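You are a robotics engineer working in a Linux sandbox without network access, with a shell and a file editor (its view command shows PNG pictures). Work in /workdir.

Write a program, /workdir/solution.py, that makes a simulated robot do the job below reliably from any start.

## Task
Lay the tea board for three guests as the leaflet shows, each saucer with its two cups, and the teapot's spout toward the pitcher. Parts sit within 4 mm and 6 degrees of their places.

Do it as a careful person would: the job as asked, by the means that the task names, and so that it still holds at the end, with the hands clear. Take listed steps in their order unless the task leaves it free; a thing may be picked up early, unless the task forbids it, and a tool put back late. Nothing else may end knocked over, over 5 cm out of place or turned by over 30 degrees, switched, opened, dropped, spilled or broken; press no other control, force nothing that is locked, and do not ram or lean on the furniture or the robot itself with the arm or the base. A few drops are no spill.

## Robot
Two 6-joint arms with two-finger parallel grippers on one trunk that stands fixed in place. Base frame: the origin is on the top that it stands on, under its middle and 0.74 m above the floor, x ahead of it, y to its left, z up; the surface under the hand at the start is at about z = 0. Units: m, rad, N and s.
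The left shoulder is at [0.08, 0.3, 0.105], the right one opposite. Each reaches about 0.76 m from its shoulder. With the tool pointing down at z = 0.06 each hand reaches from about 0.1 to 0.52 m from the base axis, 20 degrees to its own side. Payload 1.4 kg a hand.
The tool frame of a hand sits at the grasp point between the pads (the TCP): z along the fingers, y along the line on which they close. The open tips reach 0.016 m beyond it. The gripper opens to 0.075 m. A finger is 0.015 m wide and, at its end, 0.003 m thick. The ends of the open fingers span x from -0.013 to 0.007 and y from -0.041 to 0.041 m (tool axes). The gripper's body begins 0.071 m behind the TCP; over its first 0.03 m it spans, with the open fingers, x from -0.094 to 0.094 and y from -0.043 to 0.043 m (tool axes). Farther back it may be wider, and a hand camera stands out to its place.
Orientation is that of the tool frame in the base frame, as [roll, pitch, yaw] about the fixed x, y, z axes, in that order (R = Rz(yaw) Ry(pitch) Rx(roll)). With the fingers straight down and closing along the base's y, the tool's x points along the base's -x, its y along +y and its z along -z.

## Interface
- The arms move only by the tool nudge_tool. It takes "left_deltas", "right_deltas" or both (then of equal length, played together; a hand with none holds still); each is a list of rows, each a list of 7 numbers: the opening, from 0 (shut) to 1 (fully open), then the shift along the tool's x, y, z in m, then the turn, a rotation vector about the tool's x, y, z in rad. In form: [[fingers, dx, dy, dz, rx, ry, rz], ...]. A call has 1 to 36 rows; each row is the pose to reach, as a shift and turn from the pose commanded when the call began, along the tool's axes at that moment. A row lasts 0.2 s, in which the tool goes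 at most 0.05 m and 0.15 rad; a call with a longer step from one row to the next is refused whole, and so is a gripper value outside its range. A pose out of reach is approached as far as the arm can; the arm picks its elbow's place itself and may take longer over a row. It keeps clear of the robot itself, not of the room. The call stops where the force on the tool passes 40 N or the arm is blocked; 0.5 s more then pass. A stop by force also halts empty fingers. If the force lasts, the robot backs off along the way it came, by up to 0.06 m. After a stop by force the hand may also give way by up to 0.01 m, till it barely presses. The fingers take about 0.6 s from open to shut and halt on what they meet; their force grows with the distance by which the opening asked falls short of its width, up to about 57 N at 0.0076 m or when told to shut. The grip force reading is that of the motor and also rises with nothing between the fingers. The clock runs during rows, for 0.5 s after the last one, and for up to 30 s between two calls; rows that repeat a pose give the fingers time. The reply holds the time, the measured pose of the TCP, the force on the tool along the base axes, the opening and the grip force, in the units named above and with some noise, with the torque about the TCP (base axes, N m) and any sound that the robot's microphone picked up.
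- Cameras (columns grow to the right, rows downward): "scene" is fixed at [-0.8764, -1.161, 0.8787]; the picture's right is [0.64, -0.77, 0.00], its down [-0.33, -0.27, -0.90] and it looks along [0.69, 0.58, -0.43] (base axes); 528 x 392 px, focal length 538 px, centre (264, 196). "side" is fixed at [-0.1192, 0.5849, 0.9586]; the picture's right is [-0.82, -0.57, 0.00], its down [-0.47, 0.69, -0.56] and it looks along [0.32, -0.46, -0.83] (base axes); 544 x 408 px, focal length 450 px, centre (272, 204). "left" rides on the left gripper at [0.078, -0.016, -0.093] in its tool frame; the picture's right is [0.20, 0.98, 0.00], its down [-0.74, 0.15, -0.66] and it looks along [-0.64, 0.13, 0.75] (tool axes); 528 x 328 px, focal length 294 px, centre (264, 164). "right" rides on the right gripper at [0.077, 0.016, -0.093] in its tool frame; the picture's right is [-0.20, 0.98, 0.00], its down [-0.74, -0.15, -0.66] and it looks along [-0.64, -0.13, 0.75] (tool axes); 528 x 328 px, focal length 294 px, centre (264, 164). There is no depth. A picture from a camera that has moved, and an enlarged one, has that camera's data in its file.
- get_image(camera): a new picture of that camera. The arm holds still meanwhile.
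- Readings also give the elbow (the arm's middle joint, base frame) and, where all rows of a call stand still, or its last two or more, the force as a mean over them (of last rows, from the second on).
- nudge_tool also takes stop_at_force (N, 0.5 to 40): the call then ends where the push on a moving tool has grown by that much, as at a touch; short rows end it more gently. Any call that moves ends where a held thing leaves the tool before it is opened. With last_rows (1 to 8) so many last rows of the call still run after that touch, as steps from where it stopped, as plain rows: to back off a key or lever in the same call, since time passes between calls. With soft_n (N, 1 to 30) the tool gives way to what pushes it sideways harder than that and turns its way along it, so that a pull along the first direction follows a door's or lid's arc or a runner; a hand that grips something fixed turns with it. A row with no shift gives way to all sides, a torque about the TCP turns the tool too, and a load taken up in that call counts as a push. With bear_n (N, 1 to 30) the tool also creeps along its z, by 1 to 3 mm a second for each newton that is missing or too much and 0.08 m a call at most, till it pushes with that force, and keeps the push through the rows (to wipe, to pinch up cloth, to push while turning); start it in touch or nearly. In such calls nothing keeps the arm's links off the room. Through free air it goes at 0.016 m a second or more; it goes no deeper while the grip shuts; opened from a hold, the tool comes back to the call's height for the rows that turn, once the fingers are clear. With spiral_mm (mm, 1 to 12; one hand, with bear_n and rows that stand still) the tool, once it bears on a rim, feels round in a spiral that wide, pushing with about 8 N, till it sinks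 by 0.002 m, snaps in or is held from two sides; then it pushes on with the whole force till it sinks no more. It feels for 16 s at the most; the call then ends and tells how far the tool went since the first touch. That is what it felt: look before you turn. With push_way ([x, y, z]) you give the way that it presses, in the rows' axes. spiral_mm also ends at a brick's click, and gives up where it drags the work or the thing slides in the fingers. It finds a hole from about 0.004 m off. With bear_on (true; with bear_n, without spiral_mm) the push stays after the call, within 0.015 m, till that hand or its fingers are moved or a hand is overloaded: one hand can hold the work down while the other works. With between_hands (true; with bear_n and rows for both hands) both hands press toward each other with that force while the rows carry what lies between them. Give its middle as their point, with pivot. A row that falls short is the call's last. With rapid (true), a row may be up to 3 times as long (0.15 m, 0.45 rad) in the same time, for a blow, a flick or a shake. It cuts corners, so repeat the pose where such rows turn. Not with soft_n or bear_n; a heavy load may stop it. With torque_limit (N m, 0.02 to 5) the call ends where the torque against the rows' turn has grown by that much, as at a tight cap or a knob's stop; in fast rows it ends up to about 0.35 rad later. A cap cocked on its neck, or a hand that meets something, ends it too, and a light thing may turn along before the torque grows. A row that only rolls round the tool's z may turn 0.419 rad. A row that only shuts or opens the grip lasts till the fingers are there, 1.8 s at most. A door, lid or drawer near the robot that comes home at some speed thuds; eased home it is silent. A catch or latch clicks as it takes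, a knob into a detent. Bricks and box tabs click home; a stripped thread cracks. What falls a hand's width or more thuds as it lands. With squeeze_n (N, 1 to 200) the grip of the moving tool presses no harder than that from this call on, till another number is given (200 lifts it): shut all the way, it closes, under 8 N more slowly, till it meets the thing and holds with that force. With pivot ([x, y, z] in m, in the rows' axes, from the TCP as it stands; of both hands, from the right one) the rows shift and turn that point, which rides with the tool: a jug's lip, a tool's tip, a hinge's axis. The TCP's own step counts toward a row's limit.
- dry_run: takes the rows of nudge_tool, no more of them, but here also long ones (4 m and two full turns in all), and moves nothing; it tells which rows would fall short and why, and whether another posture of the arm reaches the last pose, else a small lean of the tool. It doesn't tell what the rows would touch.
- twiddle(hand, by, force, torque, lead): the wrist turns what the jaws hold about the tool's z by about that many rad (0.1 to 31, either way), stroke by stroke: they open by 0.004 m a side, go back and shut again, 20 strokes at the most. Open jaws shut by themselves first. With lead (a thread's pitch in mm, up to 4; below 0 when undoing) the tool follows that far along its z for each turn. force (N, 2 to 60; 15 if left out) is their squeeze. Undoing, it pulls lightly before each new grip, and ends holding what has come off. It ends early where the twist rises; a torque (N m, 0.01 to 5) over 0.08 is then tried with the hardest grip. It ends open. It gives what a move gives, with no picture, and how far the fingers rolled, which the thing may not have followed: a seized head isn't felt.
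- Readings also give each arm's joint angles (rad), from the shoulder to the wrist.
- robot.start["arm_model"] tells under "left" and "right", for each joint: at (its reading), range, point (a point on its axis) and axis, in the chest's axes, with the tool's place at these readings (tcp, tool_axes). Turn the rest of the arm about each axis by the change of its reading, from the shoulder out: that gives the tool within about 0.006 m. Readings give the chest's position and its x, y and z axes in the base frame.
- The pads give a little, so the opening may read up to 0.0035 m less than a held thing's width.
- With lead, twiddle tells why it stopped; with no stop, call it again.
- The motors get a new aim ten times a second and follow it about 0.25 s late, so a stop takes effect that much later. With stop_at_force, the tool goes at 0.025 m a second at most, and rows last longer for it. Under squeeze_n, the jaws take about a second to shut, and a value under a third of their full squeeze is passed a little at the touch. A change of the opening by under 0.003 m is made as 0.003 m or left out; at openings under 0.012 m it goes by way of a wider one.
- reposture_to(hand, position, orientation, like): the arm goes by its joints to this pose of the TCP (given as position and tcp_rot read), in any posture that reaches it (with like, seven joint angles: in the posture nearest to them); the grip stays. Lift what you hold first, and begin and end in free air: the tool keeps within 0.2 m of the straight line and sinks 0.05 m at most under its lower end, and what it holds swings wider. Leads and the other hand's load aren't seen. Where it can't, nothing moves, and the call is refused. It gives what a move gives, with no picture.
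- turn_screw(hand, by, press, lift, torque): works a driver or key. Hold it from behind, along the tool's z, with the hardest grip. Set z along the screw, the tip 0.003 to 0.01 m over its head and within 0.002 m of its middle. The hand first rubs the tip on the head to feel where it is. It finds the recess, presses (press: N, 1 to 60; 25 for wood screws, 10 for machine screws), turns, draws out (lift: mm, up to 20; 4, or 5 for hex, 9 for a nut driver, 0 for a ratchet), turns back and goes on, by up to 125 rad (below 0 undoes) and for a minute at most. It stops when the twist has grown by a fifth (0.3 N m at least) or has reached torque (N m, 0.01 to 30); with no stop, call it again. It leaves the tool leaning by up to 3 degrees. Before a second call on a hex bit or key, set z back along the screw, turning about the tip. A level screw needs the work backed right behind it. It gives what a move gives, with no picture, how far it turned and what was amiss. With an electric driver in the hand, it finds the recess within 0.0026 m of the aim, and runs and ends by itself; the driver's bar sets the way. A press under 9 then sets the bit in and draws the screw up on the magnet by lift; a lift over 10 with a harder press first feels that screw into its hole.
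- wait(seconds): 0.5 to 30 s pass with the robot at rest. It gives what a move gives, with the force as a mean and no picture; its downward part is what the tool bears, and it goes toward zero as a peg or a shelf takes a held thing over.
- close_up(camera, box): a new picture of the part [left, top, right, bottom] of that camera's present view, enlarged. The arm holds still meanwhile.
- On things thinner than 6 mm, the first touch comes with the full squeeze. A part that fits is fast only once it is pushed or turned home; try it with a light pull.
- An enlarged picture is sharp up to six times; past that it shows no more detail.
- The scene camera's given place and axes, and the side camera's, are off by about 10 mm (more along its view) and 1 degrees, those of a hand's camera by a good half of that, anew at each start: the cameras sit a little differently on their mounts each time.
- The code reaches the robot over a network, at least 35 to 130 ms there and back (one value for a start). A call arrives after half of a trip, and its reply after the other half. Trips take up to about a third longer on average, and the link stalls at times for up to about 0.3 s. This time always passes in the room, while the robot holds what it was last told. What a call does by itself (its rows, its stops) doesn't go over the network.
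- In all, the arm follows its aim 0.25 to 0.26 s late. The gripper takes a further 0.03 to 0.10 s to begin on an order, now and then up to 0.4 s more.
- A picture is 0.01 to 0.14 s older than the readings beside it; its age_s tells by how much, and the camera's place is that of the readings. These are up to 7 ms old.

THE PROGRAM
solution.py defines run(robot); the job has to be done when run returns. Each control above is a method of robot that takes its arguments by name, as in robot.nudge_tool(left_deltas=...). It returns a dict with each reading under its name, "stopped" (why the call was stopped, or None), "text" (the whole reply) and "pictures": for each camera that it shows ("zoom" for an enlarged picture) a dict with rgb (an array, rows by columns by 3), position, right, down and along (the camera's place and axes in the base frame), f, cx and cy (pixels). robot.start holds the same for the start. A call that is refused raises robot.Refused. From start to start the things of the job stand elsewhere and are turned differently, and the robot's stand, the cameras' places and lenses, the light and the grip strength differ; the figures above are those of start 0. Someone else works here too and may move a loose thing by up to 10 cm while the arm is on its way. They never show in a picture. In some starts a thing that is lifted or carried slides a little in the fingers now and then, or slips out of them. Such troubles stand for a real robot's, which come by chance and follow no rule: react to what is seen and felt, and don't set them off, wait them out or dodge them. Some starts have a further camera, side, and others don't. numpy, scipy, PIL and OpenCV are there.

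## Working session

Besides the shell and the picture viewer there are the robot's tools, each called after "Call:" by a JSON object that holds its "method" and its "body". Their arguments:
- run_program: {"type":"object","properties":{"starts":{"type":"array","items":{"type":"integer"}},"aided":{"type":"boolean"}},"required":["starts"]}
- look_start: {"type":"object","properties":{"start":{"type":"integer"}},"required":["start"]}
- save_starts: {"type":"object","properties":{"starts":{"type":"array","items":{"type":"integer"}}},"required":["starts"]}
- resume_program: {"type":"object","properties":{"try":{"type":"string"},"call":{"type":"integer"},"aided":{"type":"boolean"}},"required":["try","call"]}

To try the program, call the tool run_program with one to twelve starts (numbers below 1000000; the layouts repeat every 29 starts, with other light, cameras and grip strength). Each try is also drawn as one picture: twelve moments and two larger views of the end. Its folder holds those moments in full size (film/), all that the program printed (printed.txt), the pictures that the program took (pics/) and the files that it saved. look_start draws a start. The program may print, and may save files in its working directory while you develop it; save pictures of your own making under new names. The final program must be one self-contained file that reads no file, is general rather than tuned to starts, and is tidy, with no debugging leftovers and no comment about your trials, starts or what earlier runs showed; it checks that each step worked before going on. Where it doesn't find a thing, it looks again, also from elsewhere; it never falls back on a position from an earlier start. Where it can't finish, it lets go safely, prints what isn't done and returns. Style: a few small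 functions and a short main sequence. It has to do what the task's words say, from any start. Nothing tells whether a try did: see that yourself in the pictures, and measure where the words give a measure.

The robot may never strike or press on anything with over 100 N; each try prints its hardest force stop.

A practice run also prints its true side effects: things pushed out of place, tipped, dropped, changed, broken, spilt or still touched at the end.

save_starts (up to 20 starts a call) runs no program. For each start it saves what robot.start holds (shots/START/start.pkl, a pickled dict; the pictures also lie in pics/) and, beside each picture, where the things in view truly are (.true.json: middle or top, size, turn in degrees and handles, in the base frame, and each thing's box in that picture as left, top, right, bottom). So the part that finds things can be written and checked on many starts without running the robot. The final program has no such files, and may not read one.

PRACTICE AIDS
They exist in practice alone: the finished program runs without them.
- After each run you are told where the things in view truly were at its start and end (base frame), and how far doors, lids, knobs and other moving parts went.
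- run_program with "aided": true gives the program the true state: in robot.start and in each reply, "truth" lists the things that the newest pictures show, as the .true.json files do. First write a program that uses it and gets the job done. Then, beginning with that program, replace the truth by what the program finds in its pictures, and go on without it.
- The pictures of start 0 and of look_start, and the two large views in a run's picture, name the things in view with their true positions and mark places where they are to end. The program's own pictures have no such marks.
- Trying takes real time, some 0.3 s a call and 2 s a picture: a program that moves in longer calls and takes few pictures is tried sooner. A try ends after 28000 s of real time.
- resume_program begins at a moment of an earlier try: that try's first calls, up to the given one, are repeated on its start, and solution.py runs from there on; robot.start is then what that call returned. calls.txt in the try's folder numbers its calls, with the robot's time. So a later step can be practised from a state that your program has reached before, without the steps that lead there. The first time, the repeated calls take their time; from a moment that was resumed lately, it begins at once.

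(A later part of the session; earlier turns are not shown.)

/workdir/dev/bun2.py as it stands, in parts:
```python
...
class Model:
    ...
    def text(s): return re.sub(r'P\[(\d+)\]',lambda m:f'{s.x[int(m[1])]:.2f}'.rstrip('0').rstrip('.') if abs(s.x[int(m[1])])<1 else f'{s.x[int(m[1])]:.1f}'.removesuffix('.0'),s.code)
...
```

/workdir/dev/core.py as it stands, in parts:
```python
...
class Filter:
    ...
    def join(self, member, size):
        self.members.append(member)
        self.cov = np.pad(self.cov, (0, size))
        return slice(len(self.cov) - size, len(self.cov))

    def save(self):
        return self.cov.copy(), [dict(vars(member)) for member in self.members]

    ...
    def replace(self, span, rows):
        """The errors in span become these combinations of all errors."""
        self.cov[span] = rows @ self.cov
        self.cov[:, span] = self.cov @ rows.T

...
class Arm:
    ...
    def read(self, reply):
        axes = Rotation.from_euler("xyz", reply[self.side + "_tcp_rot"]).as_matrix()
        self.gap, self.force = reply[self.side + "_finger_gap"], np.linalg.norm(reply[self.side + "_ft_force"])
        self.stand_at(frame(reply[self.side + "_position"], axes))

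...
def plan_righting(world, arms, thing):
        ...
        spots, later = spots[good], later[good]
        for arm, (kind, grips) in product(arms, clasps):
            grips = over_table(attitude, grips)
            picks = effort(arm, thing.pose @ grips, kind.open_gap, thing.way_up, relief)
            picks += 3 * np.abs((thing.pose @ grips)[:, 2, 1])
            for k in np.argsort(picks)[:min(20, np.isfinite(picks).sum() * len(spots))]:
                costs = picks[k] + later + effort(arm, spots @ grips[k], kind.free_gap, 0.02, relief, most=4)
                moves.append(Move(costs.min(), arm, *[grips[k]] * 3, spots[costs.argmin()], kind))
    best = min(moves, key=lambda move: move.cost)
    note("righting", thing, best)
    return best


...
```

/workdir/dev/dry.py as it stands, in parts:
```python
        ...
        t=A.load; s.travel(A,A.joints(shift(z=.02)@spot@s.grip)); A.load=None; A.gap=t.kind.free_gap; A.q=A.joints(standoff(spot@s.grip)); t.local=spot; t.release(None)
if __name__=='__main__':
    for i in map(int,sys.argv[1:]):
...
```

View /workdir/runs/035_start105/film.png

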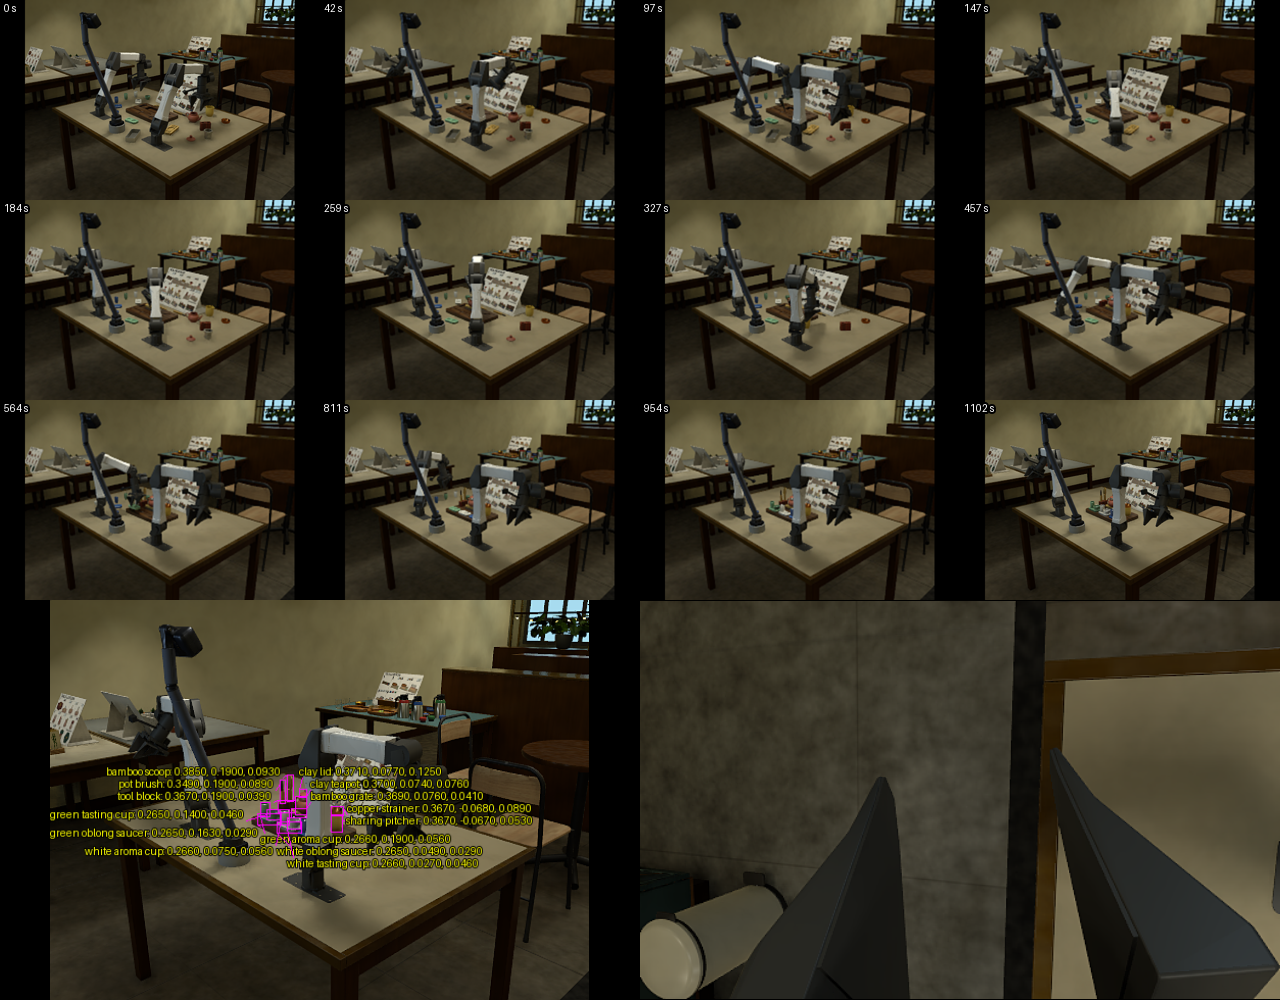

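```bash
cd /workdir/dev; cat > fin.py <<'E'
"""fin.py prefix : one late hand picture of the -y half of the board per try -> a.png"""
import sys,glob,os; from PIL import Image,ImageDraw
runs=sorted(glob.glob(f'/workdir/runs/{sys.argv[1]}*')); back=int(sys.argv[2]) if len(sys.argv)>2 else 3
sheet=Image.new('RGB',(528*3,328*((len(runs)+2)//3)))
for k,r in enumerate(runs):
    F=sorted((f for f in glob.glob(r+'/pics/*.png') if f.endswith(('left.png','right.png'))),key=lambda f:int(os.path.basename(f).split('_')[0]))
    im=Image.open(F[-back]).convert('RGB').resize((528,328)); ImageDraw.Draw(im).text((4,4),os.path.basename(r),fill='yellow'); sheet.paste(im,(528*(k%3),328*(k//3)))
sheet.save('a.png')
E
python fin.py 035_; grep -h INSPECT ../runs/035_*/log.txt | cut -c1-330 | sed 's/.*scoop/scoop/'
```

```text
scoop:+.+...+.+. brush:+++...+++. gs:++++++x+++ ws:+.++++..++ bs:+..+++...+ gac:++.+.+..++ wac:++++++..++ bac:+..+++..++ gtc:++++++..++ wtc:+.++++..++ btc:+..+++...+
scoop:+...+.+++. brush:+++.+.+++. gs:+++++.++.. ws:+++++.++.. bs:++.+++++.. gac:+++.+.+++. wac:+.+++.++++ bac:++++++++.. gtc:+++++.++++ wtc:++.+++++.. btc:.+.+++.+..
scoop:+.....+++. brush:+++...+++. gs:++++++++++ ws:++++++++++ bs:++.+++++.. gac:++++..++++ wac:++++++++++ bac:++++x+++.. gtc:++++++++++ wtc:++++++++++ btc:.+++++++..
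scoop:+++.....+. brush:+++.....+. gs:+++.+...++ ws:++++++++++ bs:.+++++++.+ gac:+++.+...+. wac:+++..+..++ bac:!x++++..++ gtc:+++.++..++ wtc:++++.+++++ btc:.+.+++++.+
scoop:.+....+++. brush:+++...+++. gs:++++.+++++ ws:++++++++++ bs:x+++++++++ gac:++++.++++. wac:.+.+++++++ bac:++.+++++++ gtc:++++++++++ wtc:++.+++++++ btc:+..+.+++.+
scoop:++.+..+++. brush:++++..+++. gs:+++.+.++.. ws:++++++++++ bs:.+.+++..++ gac:+++.+.+... wac:+.+.++++++ bac:x+.+++..++ gtc:+++.++++.. wtc:++.+++++++ btc:.+.++...++
scoop:++....+. brush:+++...++ gs:+++++.++ ws:++++++++ bs:++.+++++ gac:+++.+.+. wac:+++++.++ bac:++.++.++ gtc:+++++.++ wtc:+++++.++ btc:.+.+++++
scoop:++....+++. brush:+++...+++. gs:++++++++++ ws:++.++.++++ bs:++.+++++.. gac:++++..++++ wac:+++++.++++ bac:+++++.++++ gtc:++++++++++ wtc:++.++.++++ btc:+..+++...+
scoop:+++...+.+. brush:+++...+.+. gs:++++++++++ ws:++++++++++ bs:++.+++..++ gac:++.+.+++++ wac:++++++++++ bac:.+.+++++++ gtc:++++++++++ wtc:++++++++++ btc:.+.+++..++
scoop:++..+.+++. brush:+++.+.+.+. gs:+++.++++.. ws:++++++++.. bs:++.+++++.. gac:+++...+++. wac:++..+.++.. bac:++.+++++.. gtc:+++.++++.. wtc:++.+++++.. btc:++.+++++..
```

View /workdir/dev/a.png

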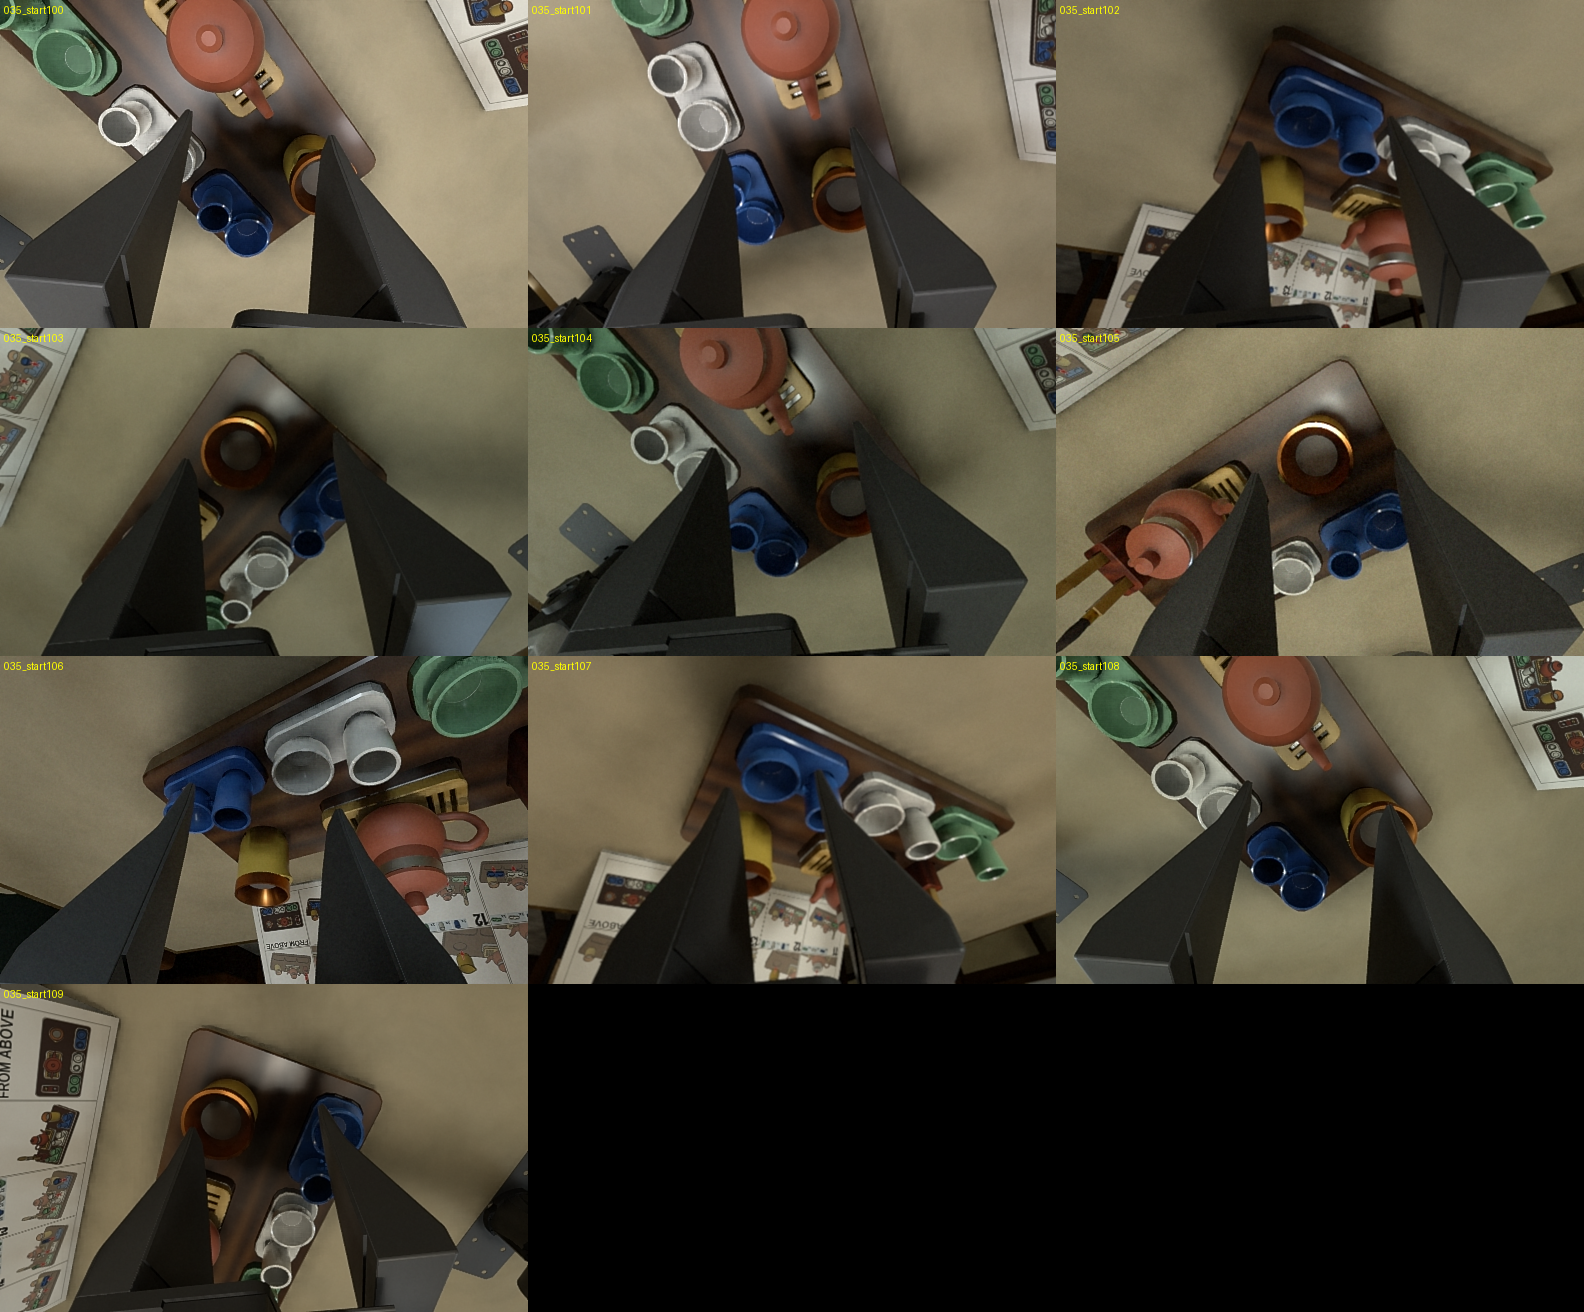

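```bash
cd /workdir/dev; cat src/p1_math.py src/p3_kin.py src/p4_vision.py src/p5_filter.py
```

```text
"""Lays the tea board for three guests, as the leaflet shows.

The hand cameras find every part by its colour and fit a model of its edges.
One Kalman filter holds the parts' poses and the errors of both arms, so each
picture also calibrates the arm that took it.
"""
from contextlib import suppress
from dataclasses import dataclass, replace
from functools import cached_property
from itertools import islice, product

import cv2
import numpy as np
from scipy import ndimage
from scipy.sparse.csgraph import dijkstra
from scipy.spatial import ConvexHull
from scipy.spatial.transform import Rotation

MM = 0.001
DEG = np.pi / 180
X_AXIS, Y_AXIS, Z_AXIS = range(3)


class Failed(Exception):
    """A step did not work."""


class Missing(Failed):
    """A thing is nowhere to be seen."""


def best_of(options):
    """The option that begins with the highest merit."""
    return max(options, key=lambda option: option[0])


# ---------------------------------------------------------------- poses

def unit(v):
    return v / np.maximum(np.linalg.norm(v, axis=-1, keepdims=True), 1e-12)


def shift(x=0.0, y=0.0, z=0.0):
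    T = np.tile(np.eye(4), np.broadcast(x, y, z).shape + (1, 1))
    T[..., 0, 3], T[..., 1, 3], T[..., 2, 3] = x, y, z
    return T


def spin(axis, angle):
    T = np.tile(np.eye(4), np.shape(angle) + (1, 1))
    i, j = (axis + 1) % 3, (axis + 2) % 3
    T[..., i, i] = T[..., j, j] = np.cos(angle)
    T[..., j, i], T[..., i, j] = np.sin(angle), -np.sin(angle)
    return T


def flat(x, y, z=0.0, yaw=0.0):
    return shift(x, y, z) @ spin(Z_AXIS, yaw)


def frame(position, axes):
    T = shift(*position)
    T[:3, :3] = axes
    return T


def pose_of(step):
    """The pose given by a shift and a rotation vector."""
    return frame(step[:3], Rotation.from_rotvec(step[3:]).as_matrix())


def step_of(T):
    return np.r_[T[:3, 3], Rotation.from_matrix(T[:3, :3]).as_rotvec()]


def inv(T):
    return np.linalg.inv(T)


def moved(T, points):
    """Points (n, 3) carried by one pose or by each of several."""
    return points @ np.swapaxes(T[..., :3, :3], -1, -2) + T[..., None, :3, 3]


def adjoint(T):
    """Turns a small step in the frame T into one in T's parent frame."""
    R = T[:3, :3]
    return np.block([[R, np.cross(T[:3, 3], R.T).T], [np.zeros((3, 3)), R]])


def heading(T):
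    return np.arctan2(T[1, 0] - T[0, 1], T[0, 0] + T[1, 1])


def spread(length, angle):
    return np.repeat([length, angle], 3)


def about(T, sigma):
    """The covariance of small steps that have these spreads in the frame T."""
    return adjoint(T) * np.square(sigma) @ adjoint(T).T


# ---------------------------------------------------------------- kinematics

UPPER_ARM, FOREARM, WRIST = 0.264, (0.245, 0.06), 0.074
SHOULDER = (0.02, 0.105)
JOINTS = [(shift(z=SHOULDER[1]), Z_AXIS), (shift(SHOULDER[0]), Y_AXIS), (shift(z=UPPER_ARM), Y_AXIS),
          (shift(FOREARM[0], 0, FOREARM[1]), Y_AXIS), (shift(WRIST), Z_AXIS), (shift(), X_AXIS)]
TOOL = shift(0.1663, 0, -0.044) @ spin(Y_AXIS, np.pi / 2)
LIMITS = np.array([[-2.5, -1.5, -1.08, -1.53, -1.5, -2.05], [2.5, 2.05, 1.48, 1.53, 1.5, 2.05]])


def forward(q):
    """The frames of the six links and of the tool, from the arm's foot."""
    T, frames = np.eye(4), []
    for k, (offset, axis) in enumerate(JOINTS):
        T = T @ offset @ spin(axis, q[..., k])
        frames.append(T)
    return np.stack(frames + [T @ TOOL], -3)


def inverse(T):
    """Joint angles for tool poses T; out of reach, the arm is stretched toward them."""
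    T = T @ inv(TOOL)
    swing = np.arctan2(T[..., 1, 3], T[..., 0, 3])
    T = spin(Z_AXIS, -swing) @ T
    side = np.arcsin(np.clip(T[..., 1, 0], -1, 1))
    pitch = (np.arctan2(-T[..., 2, 0], T[..., 0, 0]) + np.pi / 2) % (2 * np.pi) - np.pi / 2
    roll = np.arctan2(-T[..., 1, 2], T[..., 1, 1])
    out = T[..., 0, 3] - SHOULDER[0] - WRIST * np.cos(pitch)
    up = T[..., 2, 3] - SHOULDER[1] + WRIST * np.sin(pitch)
    forearm = np.hypot(*FOREARM)
    cos_bend = (out ** 2 + up ** 2 - UPPER_ARM ** 2 - forearm ** 2) / (2 * UPPER_ARM * forearm)
    bend = np.arccos(np.clip(cos_bend, -1, 1))
    shoulder = np.arctan2(out, up) - np.arctan2(forearm * np.sin(bend), UPPER_ARM + forearm * np.cos(bend))
    elbow = bend - np.arctan2(*FOREARM)
    return np.stack([swing, shoulder, elbow, pitch - shoulder - elbow, side, roll], -1)


def leeway(q):
    """How far the joints are from their limits."""
    return np.minimum(q - LIMITS[0], LIMITS[1] - q).min(-1)


# ---------------------------------------------------------------- pictures

def tones(rgb, blur=0.8):
    """Brightness and two hues on a log scale, which shade and colour cast only shift."""
    mix = np.array([[0.33, 0.33, 0.33], [1.2, -1.2, 0], [0.6, 0.6, -1.2]], np.float32)
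    return cv2.transform(np.log(cv2.GaussianBlur(rgb.astype(np.float32), (0, 0), blur) + 12), mix)


TABLE, GREY, YELLOW, RED, GREEN, BLUE, DARK = range(7)


def table_hue(views):
    """The commonest hue in the brighter half of the pictures."""
    samples = [tones(view.rgb)[::4, ::4].reshape(-1, 3) for view in views]
    hues = np.vstack([s[s[:, 0] > np.median(s[:, 0]), 1:] for s in samples])
    counts, red, yellow = np.histogram2d(*hues.T, 200, [(-1, 1)] * 2)
    i, j = np.unravel_index(cv2.GaussianBlur(counts, (0, 0), 2).argmax(), counts.shape)
    return np.array([red[i], yellow[j]])


class View:
    """A camera's picture, and how the arms that may show in it stood. Points are in the camera's frame."""

    def __init__(self, camera, picture, arms=()):
        self.camera, self.stances, self.anchored = camera, [(arm, arm.q, arm.gap) for arm in arms], False
        self.rgb, self.focal = picture["rgb"], picture["f"]
        self.centre = np.array([picture["cx"], picture["cy"]]) - 0.5
        self.size = np.array(self.rgb.shape[1::-1])

    @property
    def room(self):
        """The room's pose in the camera's frame. Puts the arms' models as they stood."""
        for arm, q, _ in self.stances:
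            arm.assume(q)
        return inv(self.camera.pose)

    @cached_property
    def hues(self):
        """How much redder and how much yellower than the table each pixel is."""
        hues = tones(self.rgb, 1.0)[..., 1:] - self.camera.table_hue
        table = hues[np.abs(hues).max(-1) < 0.06]
        red, yellow = np.moveaxis(hues - (np.median(table, 0) if len(table) > 5000 else 0), -1, 0)
        return red - 0.25 * yellow, yellow

    @cached_property
    def colours(self):
        red, yellow = self.hues
        tests = [self.rgb.max(-1) < 14, yellow < -0.45, red < -0.12, red > 0.08, yellow > 0.18, yellow < -0.1]
        return np.select(tests, [DARK, BLUE, GREEN, RED, YELLOW, GREY], TABLE).astype(np.uint8)

    def pixels(self, points):
        return self.centre + self.focal * points[..., :2] / np.maximum(points[..., 2:], 0.01)

    def contains(self, points):
        pixels = self.pixels(points)
        return (points[..., 2] > 0.02) & (pixels > 3).all(-1) & (pixels < self.size - 4).all(-1)

    def silhouette(self, shapes):
        mask = np.zeros(self.rgb.shape[:2], np.uint8)
        for shape, pose in shapes:
            for lump in shape.lumps:
                points = moved(pose, lump)
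                if self.contains(points).any():
                    hull = cv2.convexHull(np.round(self.pixels(points[points[:, 2] > 0.01])).astype(np.int32))
                    cv2.fillConvexPoly(mask, hull, 1)
        return mask > 0

    def edges(self, shape, pose, screens):
        """The shape's edge points and tangents, in its own frame, that no screen (shape, pose) hides."""
        eye = inv(pose)[:3, 3]
        points, tangents = shape.edges(eye)
        seen = moved(pose, points)
        k = np.flatnonzero(self.contains(seen) & (np.abs(np.sum(tangents * unit(eye - points), 1)) < 0.97))
        k = k[one_per_cell(np.c_[self.pixels(seen[k]), seen[k, 2] * 1000], 3.0)]
        k = k[~shape.hides(points[k], eye)]
        k = k[one_per_cell(self.pixels(seen[k]), 3.0)]
        for screen, place in screens:
            back = inv(place)
            k = k[~screen.hides(moved(back, seen[k]), back[:3, 3])]
        return points[k], tangents[k]

    def linearise(self, pose, points, tangents):
        """Pixels, normals across the edges, and how the pixels move with a step of the pose."""
        seen, along = moved(pose, points), tangents @ pose[:3, :3].T
        slope = seen[:, :2] / seen[:, 2:]
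        along = along[:, :2] - slope * along[:, 2:]
        by_shift = np.dstack([np.tile(np.eye(2), (len(seen), 1, 1)), -slope]) @ pose[:3, :3]
        by_shift *= self.focal / seen[:, 2, None, None]
        return self.pixels(seen), unit(along[:, ::-1] * [-1, 1]), np.dstack([by_shift, np.cross(points[:, None], by_shift)])


class Patch:
    """The part of a view round some pixels."""

    def __init__(self, view, pixels, border):
        self.corner = np.maximum(pixels.min(0) - border, 0).astype(int)
        (left, top), (right, bottom) = self.corner, (pixels.max(0) + border).astype(int)
        self.tones = tones(view.rgb[top:bottom, left:right])

    def search(self, pixels, normals, motion, prior):
        """The step within the prior that lays the most edge points on edges, by guided sampling."""
        rng = np.random.default_rng(0)
        some = rng.permutation(len(pixels))[:250]
        root = np.linalg.cholesky(prior)
        motion = (motion[some] @ root).reshape(-1, 6).T
        way = np.round(np.arctan2(normals[some, 1], normals[some, 0]) * 8 / np.pi).astype(int) % 8
        maps, last = self._edge_maps(), np.array(self.tones.shape[1::-1]) - 1
        mean, scatter = np.zeros(6), np.eye(6)
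        for width, count in ((7, 1500), (7, 600), (3, 500), (3, 400), (3, 300), (1, 300), (1, 300)):
            tries = np.vstack([mean, mean + rng.standard_normal((count, 6)) @ np.linalg.cholesky(scatter).T])
            at = pixels[some] - self.corner + 0.5 + (tries @ motion).reshape(count + 1, -1, 2)
            at = np.clip(at, 0, last).astype(int)
            score = 0.3 * maps[width][way, at[..., 1], at[..., 0]].sum(1) - 0.5 * np.sum(tries ** 2, 1)
            best = tries[np.argsort(-score)[:24]]
            mean, scatter = best[:12].mean(0), 1.3 * np.cov(best.T) + 0.08 * scatter
        return root @ mean

    def _edge_maps(self):
        """Edge strength in eight directions, widened by each of three amounts."""
        gx, gy = (cv2.Sobel(self.tones, -1, k, 1 - k, scale=1 / 8) for k in (1, 0))
        xx, xy, yy = (cv2.GaussianBlur(np.einsum("ijk,ijk->ij", a, b), (0, 0), 0.8) for a, b in ((gx, gx), (gx, gy), (gy, gy)))
        c, s = (f(np.arange(8, dtype=np.float32) * np.pi / 8)[:, None, None] for f in (np.cos, np.sin))
        maps = np.sqrt(np.maximum(xx * c * c + 2 * xy * c * s + yy * s * s, 0))
        maps = np.maximum(maps - 1.3 * np.roll(maps, 4, 0), 0)
        maps /= maps + 0.03
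        return {w: np.array([cv2.GaussianBlur(cv2.dilate(m, np.ones((w, w))), (0, 0), w / 2) for m in maps])
                for w in (7, 3, 1)}

    def match(self, pixels, normals, width):
        """For each edge point, the offset across it to the likeliest edge, and how clear that is."""
        across = np.arange(-11, 12) / 2
        profile = 0
        for aside in (-1.3, 0, 1.3):
            at = (pixels - self.corner + aside * normals[:, ::-1] * [-1, 1])[:, None] + across[:, None] * normals[:, None]
            profile += cv2.remap(self.tones, at.astype(np.float32), None, cv2.INTER_CUBIC, borderMode=cv2.BORDER_REPLICATE)
        strength = np.linalg.norm(profile[:, 2:] - profile[:, :-2], axis=-1) / 3
        before, here, after = strength[:, :-2], strength[:, 1:-1], strength[:, 2:]
        merit = ((here >= before) & (here > after)) * (here / (here + 0.05)) ** 2 * np.exp(-(across[2:-2] / width) ** 2 / 2)
        pick = np.arange(len(pixels)), merit.argmax(1)
        before, here, after = before[pick], here[pick], after[pick]
        fine = np.clip((before - after) / np.minimum(before - 2 * here + after, -1e-9), -1, 1) / 4
        return across[2:-2][pick[1]] + fine, (merit[pick] > 0) * np.clip((here - 0.01) / 0.04, 0, 1)


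@dataclass
class Fit:
    """A shape fitted to a picture: the step from the expected pose, and what the edges say about it."""
    step: np.ndarray
    info: np.ndarray
    pull: np.ndarray
    doubt: float
    count: int
    hits: float
    surprise: float = 0.0


def fit_edges(view, shape, pose, prior, screens):
    """Fits the shape near pose; None if too little of it is in view."""
    step = np.zeros(6)
    edges = view.edges(shape, pose, screens)
    if len(edges[0]) < 20:
        return None
    pixels, normals, motion = view.linearise(pose, *edges)
    doubt = np.sqrt(np.einsum("nij,jk,nik->n", motion, prior, motion).mean())
    patch = Patch(view, pixels, 12 + 2.5 * doubt)
    if doubt > 2:
        step = patch.search(pixels, normals, motion, prior)
        edges = view.edges(shape, pose @ pose_of(step), screens)
        if len(edges[0]) < 20:
            return None
    stiffness = np.linalg.inv(prior)
    for width in (2.5, 2, 1.5, 1.2, 1.2):
        pixels, normals, motion = view.linearise(pose @ pose_of(step), *edges)
        rows = np.einsum("ni,nij->nj", normals, motion)
        offset, clear = patch.match(pixels, normals, width)
        weighted = rows.T * clear / (1 + (offset / (0.6 * width)) ** 2)
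        info, pull = weighted @ rows, weighted @ (offset + rows @ step)
        step = np.linalg.solve(info + stiffness, pull)
    return Fit(step, info, pull, doubt, len(offset), np.mean(np.minimum(2 * clear, 1) * np.exp(-(offset / 1.2) ** 4)))


# ---------------------------------------------------------------- estimates

class Filter:
    """A Kalman filter over the small errors of its members' poses."""

    def __init__(self):
        self.members, self.cov = [], np.zeros((0, 0))

    def join(self, member, size):
        self.members.append(member)
        self.cov = np.pad(self.cov, (0, size))
        return slice(len(self.cov) - size, len(self.cov))

    def save(self):
        return self.cov.copy(), [dict(vars(member)) for member in self.members]

    def load(self, state):
        self.cov = state[0].copy()
        for member, saved in zip(self.members, state[1]):
            vars(member).update(saved)

    def reset(self, span, cov):
        self.cov[span], self.cov[:, span] = 0, 0
        self.cov[span, span] = cov

    def replace(self, span, rows):
        """The errors in span become these combinations of all errors."""
        self.cov[span] = rows @ self.cov
        self.cov[:, span] = self.cov @ rows.T

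    def update(self, rows, info, pull):
        """Takes in a measurement of rows @ errors, given by its information matrix and vector."""
        link = self.cov @ rows.T
        gain = link @ np.linalg.inv(np.eye(len(rows)) + info @ rows @ link)
        self.cov -= gain @ info @ link.T
        self.cov = (self.cov + self.cov.T) / 2
        step = gain @ pull
        for member in self.members:
            member.correct(step[member.span])


class Frame:
    """An uncertain pose, fixed to a parent frame or to the room."""

    def __init__(self, filter, local, sigma, parent=None):
        self.filter, self.local, self.sigma, self.parent = filter, local, sigma, parent
        self.span = filter.join(self, len(sigma))
        self.doubt_anew()

    def doubt_anew(self):
        self.filter.reset(self.span, np.diag(self.sigma ** 2))

    def correct(self, step):
        self.local = self.local @ pose_of(step)

    def loosen(self, cov):
        self.filter.cov[self.span, self.span] += cov

    @property
    def pose(self):
        return self.parent.pose @ self.local if self.parent else self.local

    def motion(self):
        """How the filter's errors move this frame in the room."""
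        rows = self.parent.motion() if self.parent else np.zeros((6, len(self.filter.cov)))
        rows[:, self.span] = self._own_motion()
        return rows

    def _own_motion(self):
        return adjoint(self.pose)

    def motion_from(self, other):
        """How the filter's errors move this frame against another, along its own axes."""
        return adjoint(inv(self.pose)) @ (self.motion() - (other.motion() if other else 0))


class Chain(Frame):
    """An arm's tool frame: the joints' readings plus their offsets and their sag under weight."""

    def __init__(self, filter, foot):
        self.errors, self.q = np.zeros(10), np.zeros(6)
        super().__init__(filter, None, np.r_[[2 * DEG] * 6, 0.015, 0.015, 0.04, 0.04], foot)
        self.set(self.q)

    def set(self, q):
        self.q, self.links = q, forward(q + self.slack(q))
        self.local = self.links[6]

    def slack(self, q):
        return self._by_error(q) @ self.errors

    @staticmethod
    def _by_error(q):
        links = forward(q)
        weight = links[..., 6:, :3, :] @ [-0.04, 0, -0.1, 1]
        axes = links[..., [1, 2, 3, 4], :, :] @ np.eye(4)[[axis for _, axis in JOINTS[1:5]], :, None]
        levers = np.cross(weight - links[..., 1:5, :3, 3], axes[..., :3, 0])[..., None, :, 2]
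        return np.concatenate([np.eye(6) + 0 * levers[..., :1], np.eye(6)[:, 1:5] * levers], -1)

    def correct(self, step):
        self.errors = self.errors + step
        self.set(self.q)

    def _own_motion(self):
        links = self.parent.pose @ self.links
        axes = np.array([link[:3, axis] for link, (_, axis) in zip(links, JOINTS)])
        return np.c_[np.cross(links[:6, :3, 3], axes), axes].T @ self._by_error(self.q)


def camera_pose(picture):
    axes = Rotation.from_matrix(np.transpose([picture["right"], picture["down"], picture["along"]]))
    return frame(picture["position"], axes.as_matrix())


class Camera(Frame):
    """A camera that is fixed in the room, or to a hand that reads as given."""

    def __init__(self, filter, robot, name, sigma, hand=None, reading=np.eye(4)):
        self.robot, self.name, self.table_hue = robot, name, None
        self.first = robot.start["pictures"][name]
        self.nominal = inv(reading) @ camera_pose(self.first)
        super().__init__(filter, self.nominal, sigma, hand)

    def close_up(self, point, reach, arms):
        """An enlarged picture of what lies within reach of a point."""
        whole = View(self, self.first)
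        seen = moved(whole.room, point[None])[0]
        half = np.maximum(whole.focal * reach / seen[2], whole.size[1] / 12)
        corners = np.clip(whole.pixels(seen), half, whole.size - half) + [[-half], [half]]
        reply = self.robot.close_up(camera=self.name, box=np.clip(corners, 0, whole.size).ravel().tolist())
        self.loosen(np.diag(spread(0.2 * MM, 0) ** 2))
        return View(self, reply["pictures"]["zoom"], arms)
```

```bash
cd /workdir/dev; cat src/p2_shapes.py
```

```text
# ---------------------------------------------------------------- shapes (sizes given in mm)

class Sweep:
    """A profile of (offset, z) points swept round a rectangle of half sides `core`."""

    def __init__(self, profile, core=(0, 0), at=(0, 0), cut=False, lip=None):
        self.profile, self.core, self.at = (np.array(v, float) * MM for v in (profile, core, (*at, 0)))
        self.cut, self.lip = cut, lip
        sides = np.diff(self.profile, axis=0)
        normals = np.vstack([[0, -1], unit(sides[:, ::-1] * [1, -1]), [0, 1]])
        sharp = np.sum(normals[1:] * normals[:-1], 1) < 0.83
        blend = unit(normals[1:] + normals[:-1])
        section = [[*self.profile[0], 0, -1]]
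        for k, side in enumerate(sides):
            ends = [[*self.profile[j], *(normals[k + 1] if sharp[j] else blend[j])] for j in (k, k + 1)]
            section += list(np.linspace(*ends, int(np.linalg.norm(side) / (2 * MM)) + 2))
        section = np.array(section + [[*self.profile[-1], 0, 1]])
        self.grid, outward = self._sweep(section[:, :2])
        self.normals = np.dstack([outward * section[:, 2:3], 0 * outward[..., :1] + section[:, 3:]])
        rings = self._sweep(self.profile[sharp])[0]
        self.creases = rings.reshape(-1, 3), unit(np.roll(rings, 1, 0) - np.roll(rings, -1, 0)).reshape(-1, 3)
        self.lumps = [self.grid.reshape(-1, 3)]

    def _sweep(self, section):
        corners = self.core * [(1, 1), (-1, 1), (-1, -1), (1, -1), (1, 1)]
        ring = []
        for k in range(4):
            arc = np.linspace(k, k + 1, 16, endpoint=False) * np.pi / 2
            count = int(self.core[k % 2] / MM)
            ring += [(*corners[k], angle) for angle in arc]
            ring += [(*p, (k + 1) * np.pi / 2) for p in np.linspace(corners[k], corners[k + 1], count, endpoint=False)]
        ring = np.array(ring)[:, None]
        outward = np.dstack([np.cos(ring[..., 2]), np.sin(ring[..., 2])])
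        points = np.dstack([ring[..., :2] + outward * section[:, :1], 0 * ring[..., :1] + section[:, 1:]])
        points[..., :2] += outward * self._bulge(points)[..., None]
        return points + self.at, outward

    def _bulge(self, X):
        """How far a pouring lip (reach, half angle, height where it begins) stands out toward +x."""
        if self.lip is None:
            return np.zeros(X.shape[:-1])
        reach, angle, foot = self.lip
        around = np.exp(-(np.arctan2(X[..., 1], X[..., 0]) / angle) ** 2)
        up = np.clip((X[..., 2] - foot * MM) / (self.profile[:, 1].max() - foot * MM), 0, 1.1)
        return reach * MM * around * up ** 2

    @cached_property
    def _table(self):
        """Signed distances to the profile on a fine grid: its corner, its cell size and the values."""
        cell = 0.2 * MM
        corner = np.array([-3 * MM, self.profile[:, 1].min() - 3 * MM])
        closed = np.vstack([[-4 * MM, self.profile[0, 1]], self.profile, [-4 * MM, self.profile[-1, 1]]])
        outline = (closed - corner) / cell
        solid = np.zeros(outline.max(0).astype(int)[::-1] + 16, np.uint8)
        cv2.fillPoly(solid, [np.round(outline * 16).astype(np.int32)], 1, shift=4)
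        outside, inside = (cv2.distanceTransform(m, cv2.DIST_L2, 5) for m in (1 - solid, solid))
        return corner, cell, (outside - np.maximum(inside - 1, 0)) * cell

    def distance(self, X):
        corner, cell, table = self._table
        X = X - self.at
        x, y = np.abs(X[..., 0]) - self.core[0], np.abs(X[..., 1]) - self.core[1]
        offset = np.hypot(np.maximum(x, 0), np.maximum(y, 0)) - self._bulge(X)
        u, v = (offset - corner[0]) / cell, (X[..., 2] - corner[1]) / cell
        col, row = np.clip(u, 0, table.shape[1] - 1), np.clip(v, 0, table.shape[0] - 1)
        return table[(row + 0.5).astype(int), (col + 0.5).astype(int)] + np.hypot(u - col, v - row) * cell


class Tube:
    """A bent round bar through (x, z, radius) points."""
    cut = False
    creases = np.zeros((0, 3)), np.zeros((0, 3))

    def __init__(self, path):
        self.path = np.array(path, float) * MM
        fine = np.vstack([np.linspace(a, b, 6, endpoint=False) for a, b in zip(self.path, self.path[1:])]
                         + [self.path[-1]])
        dx, dz = unit(np.gradient(fine[:, :2], axis=0)).T
        angle = np.linspace(0, 2 * np.pi, 16, endpoint=False)[:, None]
        self.normals = np.dstack([-dz * np.cos(angle), np.sin(angle) + 0 * dx, dx * np.cos(angle)])
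        self.grid = np.c_[fine[:, 0], 0 * dx, fine[:, 1]] + self.normals * fine[:, 2:]
        self.lumps = [self.grid[:, k:k + 7].reshape(-1, 3) for k in range(0, len(fine) - 1, 6)]

    def distance(self, X):
        gaps = []
        for start, step in zip(self.path, np.diff(self.path, axis=0)):
            x, z = X[..., 0] - start[0], X[..., 2] - start[1]
            t = np.clip((x * step[0] + z * step[1]) / (step[:2] @ step[:2]), 0, 1)
            axis = np.sqrt((x - t * step[0]) ** 2 + X[..., 1] ** 2 + (z - t * step[1]) ** 2)
            gaps.append(axis - start[2] - t * step[2])
        return np.min(gaps, 0)


class Bar:
    """A solid through rectangular sections (z, x0, x1, y0, y1)."""
    grid = None

    def __init__(self, sections, cut=False):
        self.sections, self.cut = np.array(sections, float) * MM, cut
        corners = np.stack([self.sections[:, [i, j, 0]] for i, j in ((1, 3), (2, 3), (2, 4), (1, 4))])
        along = unit(np.diff(corners, axis=1))
        sharp = np.r_[True, np.sum(along[:, 1:] * along[:, :-1], -1).min(0) < 0.8, True]
        ends = [pair for line in corners for pair in zip(line, line[1:])]
        ends += [pair for k in range(4) for pair in zip(corners[k - 1, sharp], corners[k, sharp])]
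        lines = [np.linspace(a, b, int(np.linalg.norm(b - a) / (1.5 * MM)) + 2) for a, b in ends]
        self.creases = np.vstack(lines), np.vstack([unit(np.gradient(line, axis=0)) for line in lines])
        self.lumps = [self.creases[0]]

    def distance(self, X):
        x, y, z = np.moveaxis(X, -1, 0)
        heights = self.sections[:, 0]
        x0, x1, y0, y1 = (np.interp(z, heights, side) for side in self.sections.T[1:])
        beyond = np.maximum([x0 - x, y0 - y, heights[0] - z], [x - x1, y - y1, z - heights[-1]])
        return np.linalg.norm(np.maximum(beyond, 0), axis=0) + np.minimum(beyond.max(0), 0)


class Shape:
    """Solids joined, and cut out, in the order given."""

    def __init__(self, *solids):
        self.solids = solids
        lumps = [lump for solid in solids if not solid.cut for lump in solid.lumps]
        self.lumps = [lump[ConvexHull(lump).vertices] for lump in lumps]
        self.clouds = [np.vstack([thinned(lump, 3 * MM), hull]) for lump, hull in zip(lumps, self.lumps)]
        points = np.vstack(lumps)
        self.low, self.high = points.min(0), points.max(0)
        self.middle, self.radius = (self.low + self.high) / 2, np.linalg.norm(self.high - self.low) / 2
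        self.skin, self.foot = thinned(points, 7 * MM), np.abs(points[points[:, 2] < self.low[2] + MM, :2]).max(0)
        self.creases = self._on_surface(*(np.vstack(c) for c in zip(*(solid.creases for solid in solids))))

    def distance(self, X):
        gap = np.inf
        for solid in self.solids:
            gap = np.maximum(gap, -solid.distance(X)) if solid.cut else np.minimum(gap, solid.distance(X))
        return gap

    def _on_surface(self, points, tangents):
        keep = np.abs(self.distance(points)) < 0.4 * MM
        return points[keep], tangents[keep]

    def edges(self, eye):
        """Points and tangents of the creases and of the outline that is seen from eye."""
        found = [self.creases]
        for solid in self.solids:
            if solid.grid is None:
                continue
            both = np.dstack([solid.grid, solid.normals])
            facing = np.sum((eye - solid.grid) * solid.normals, -1)
            for a, b in ((np.s_[1:], np.s_[:-1]), (np.s_[:, 1:], np.s_[:, :-1]), (0, -1)):
                turns = facing[a] * facing[b] < 0
                share = facing[a][turns] / (facing[a] - facing[b])[turns]
                point, normal = np.hsplit(both[a][turns] + share[:, None] * (both[b] - both[a])[turns], 2)
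                found.append((point, unit(np.cross(normal, eye - point))))
        outline = [np.vstack(c) for c in zip(*found[1:])]
        found = [self.creases, self._on_surface(*outline)] if outline else found
        return tuple(np.vstack(c) for c in zip(*found))

    def hides(self, points, eye):
        """Which of the points lie behind this shape as seen from eye."""
        rays = unit(eye - points) + 1e-9
        a, b = (self.low - 2 * MM - points) / rays, (self.high + 2 * MM - points) / rays
        t = np.maximum(np.minimum(a, b).max(1), 0)
        end = np.minimum(np.maximum(a, b).min(1), np.linalg.norm(eye - points, axis=1))
        hidden, stride = np.zeros(len(points), bool), np.arange(6) * 0.8 * MM
        k = np.flatnonzero(t < end)
        while len(k):
            gap = self.distance(points[k, None] + (t[k, None] + stride)[..., None] * rays[k, None])
            hidden[k] = gap.min(1) < -0.4 * MM
            t[k] += stride[-1] + np.maximum(gap[:, -1], stride[1])
            k = k[~hidden[k] & (t[k] < end[k])]
        return hidden


def one_per_cell(points, cell):
    keys = np.floor(points / cell).astype(np.int64) @ 4096 ** np.arange(points.shape[1])
    return np.unique(keys, return_index=True)[1]


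def thinned(points, cell):
    return points[one_per_cell(points, cell)]


def box(low, high):
    return Shape(Bar([(z, low[0], high[0], low[1], high[1]) for z in (low[2], high[2])]))


def crust(low, high, step=14):
    """Points all over the faces of a box."""
    sides = [np.linspace(a, b, int((b - a) / step) + 2) for a, b in zip(low, high)]
    points = np.stack(np.meshgrid(*sides), -1).reshape(-1, 3)
    return points[((points == low) | (points == high)).any(1)] * MM


def slab(half_x, half_y, profile, **options):
    """A rectangle whose corners are rounded by the largest offset in its profile."""
    radius = max(offset for offset, _ in profile)
    return Sweep(profile, (half_x - radius, half_y - radius), **options)


def pocket(at, half_x, half_y, radius, floor, top, bevel):
    profile = [(radius, floor), (radius, top - bevel), (radius + bevel, top), (radius + bevel, top + 1)]
    return Sweep(profile, (half_x - radius, half_y - radius), at, cut=True)


def well(at, radius, floor, top, bevel):
    return pocket(at, radius, radius, radius, floor, top, bevel)


def peg(sections, x=0.0, cut=False):
    """A square bar through (z, half side) sections."""
    return Bar([(z, x - half, x + half, -half, half) for z, half in sections], cut)
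```

```bash
cd /workdir/dev; cat > mk.py <<'E'
import glob,sys,re
def source(*extra): return ''.join(open(f).read() for f in sorted(glob.glob('/workdir/dev/src/p*.py'))+['/workdir/dev/'+e for e in extra]).rstrip()+'\n'
def final():
    s=re.sub(r'(?m)^ *note\(.*\)\n','',source())
    return s.replace("    best = min(moves, key=lambda move: move.cost)\n    return best\n","    return min(moves, key=lambda move: move.cost)\n")
if __name__=='__main__':
    open('/workdir/dev/core.py','w').write(source())
    if sys.argv[1:]==['final']: open('/workdir/solution.py','w').write(final())
    elif len(sys.argv)>1: open('/workdir/solution.py','w').write(source(*sys.argv[1:]))
E
cat > lint.py <<'E'
import ast,re,collections,builtins; from mk import final
s=final(); tree=ast.parse(s); words=collections.Counter(re.findall(r'[A-Za-z_]\w*',s))
print(len(s.splitlines()),'lines; note:',words['note'])
for k,l in enumerate(s.splitlines(),1):
    if len(l)>120: print('long',k,len(l),l.strip()[:70])
for n in ast.walk(tree):
    if isinstance(n,(ast.FunctionDef,ast.ClassDef)) and words[n.name]<2: print('unused def',n.name)
    if isinstance(n,ast.FunctionDef):
        st={x.id for x in ast.walk(n) if isinstance(x,ast.Name) and isinstance(x.ctx,ast.Store)}|{a.arg for a in n.args.args}
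        ld={x.id for x in ast.walk(n) if isinstance(x,ast.Name) and isinstance(x.ctx,ast.Load)}
        if st-ld-{'_','self'}: print('unused in',n.name,st-ld-{'_','self'})
        if n.end_lineno-n.lineno>30: print('big',n.name,n.end_lineno-n.lineno)
for n in tree.body:
    if isinstance(n,(ast.Assign,ast.Import,ast.ImportFrom)):
        for x in ast.walk(n):
            name=x.id if isinstance(x,ast.Name) and isinstance(x.ctx,ast.Store) else (x.asname or x.name) if isinstance(x,ast.alias) else None
            if name and words[name]<2: print('unused',name)
attrs={x.attr for x in ast.walk(tree) if isinstance(x,ast.Attribute) and isinstance(x.ctx,ast.Store)}-{x.attr for x in ast.walk(tree) if isinstance(x,ast.Attribute) and isinstance(x.ctx,ast.Load)}
print('attrs never read',attrs)
E
python lint.py
```

```text
2134 lines; note: 0
long 383 122 FINGER_HEEL = Shape(Bar([(-66, -94, -45, 2, 25), (-47, -94, -45, 2, 21
long 384 124 FINGER_BODY = np.vstack([FINGERS[1].clouds[0] + [0, 0, 1.8 * MM], FING
long 534 124 return self.pixels(seen), unit(along[:, ::-1] * [-1, 1]), np.dstack([b
long 566 127 xx, xy, yy = (cv2.GaussianBlur(np.einsum("ijk,ijk->ij", a, b), (0, 0),
long 579 122 at = (pixels - self.corner + aside * normals[:, ::-1] * [-1, 1])[:, No
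long 580 123 profile += cv2.remap(self.tones, at.astype(np.float32), None, cv2.INTE
long 583 124 merit = ((here >= before) & (here > after)) * (here / (here + 0.05)) *
long 999 129 TUMBLES = np.array([[spin(Z_AXIS, yaw * DEG) @ spin(Y_AXIS, tilt * DEG
long 1036 125 """For each turn of the pitcher, how many points of its rim would lie 
long 1157 127 scores, turned, shifts = np.transpose([(np.average(np.maximum(merits, 
long 1194 122 return [(best[i, j], flat(*GROUND[box][i, j], yaws[turn[i, j]]) @ thin
long 1209 123 blobs = [blob for blob in blobs if len(blob) > 20 and np.ptp(blob, axi
long 1215 129 points = [moved(inv(view.room) @ seen, thing.shape.middle[None])[0] fo
long 1247 121 merit, pose = best_of(self.try_pose(view, thing.rest_at(guess @ turn, 
long 1265 124 """How many edges speak for the thing's pose; fewer if it reaches into
long 1299 122 pose, screens = view.room @ thing.pose @ pose_of(fit.step * [1, 1, 1, 
long 1306 121 """Looks whether a lost thing is on its seat. Unless something stands 
long 1405 121 self.fingers = {k: Frame(filter, shift(y=k * self.gap / 2), spread(0.3
long 1568 127 clear &= PARKED_ARM.distance(moved(inv(parked), clouds[..., ::7, :])).
long 1779 125 turning = np.vstack([over_table(attitude, over_table(unturned, grips))
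long 1905 123 aims = [(last, 3, 0.08, [])] + [(point, 1, 0, []) for point in sweep] 
big plan_route 31
big plan_move 32
unused def run
big track 31
attrs never read set()
```

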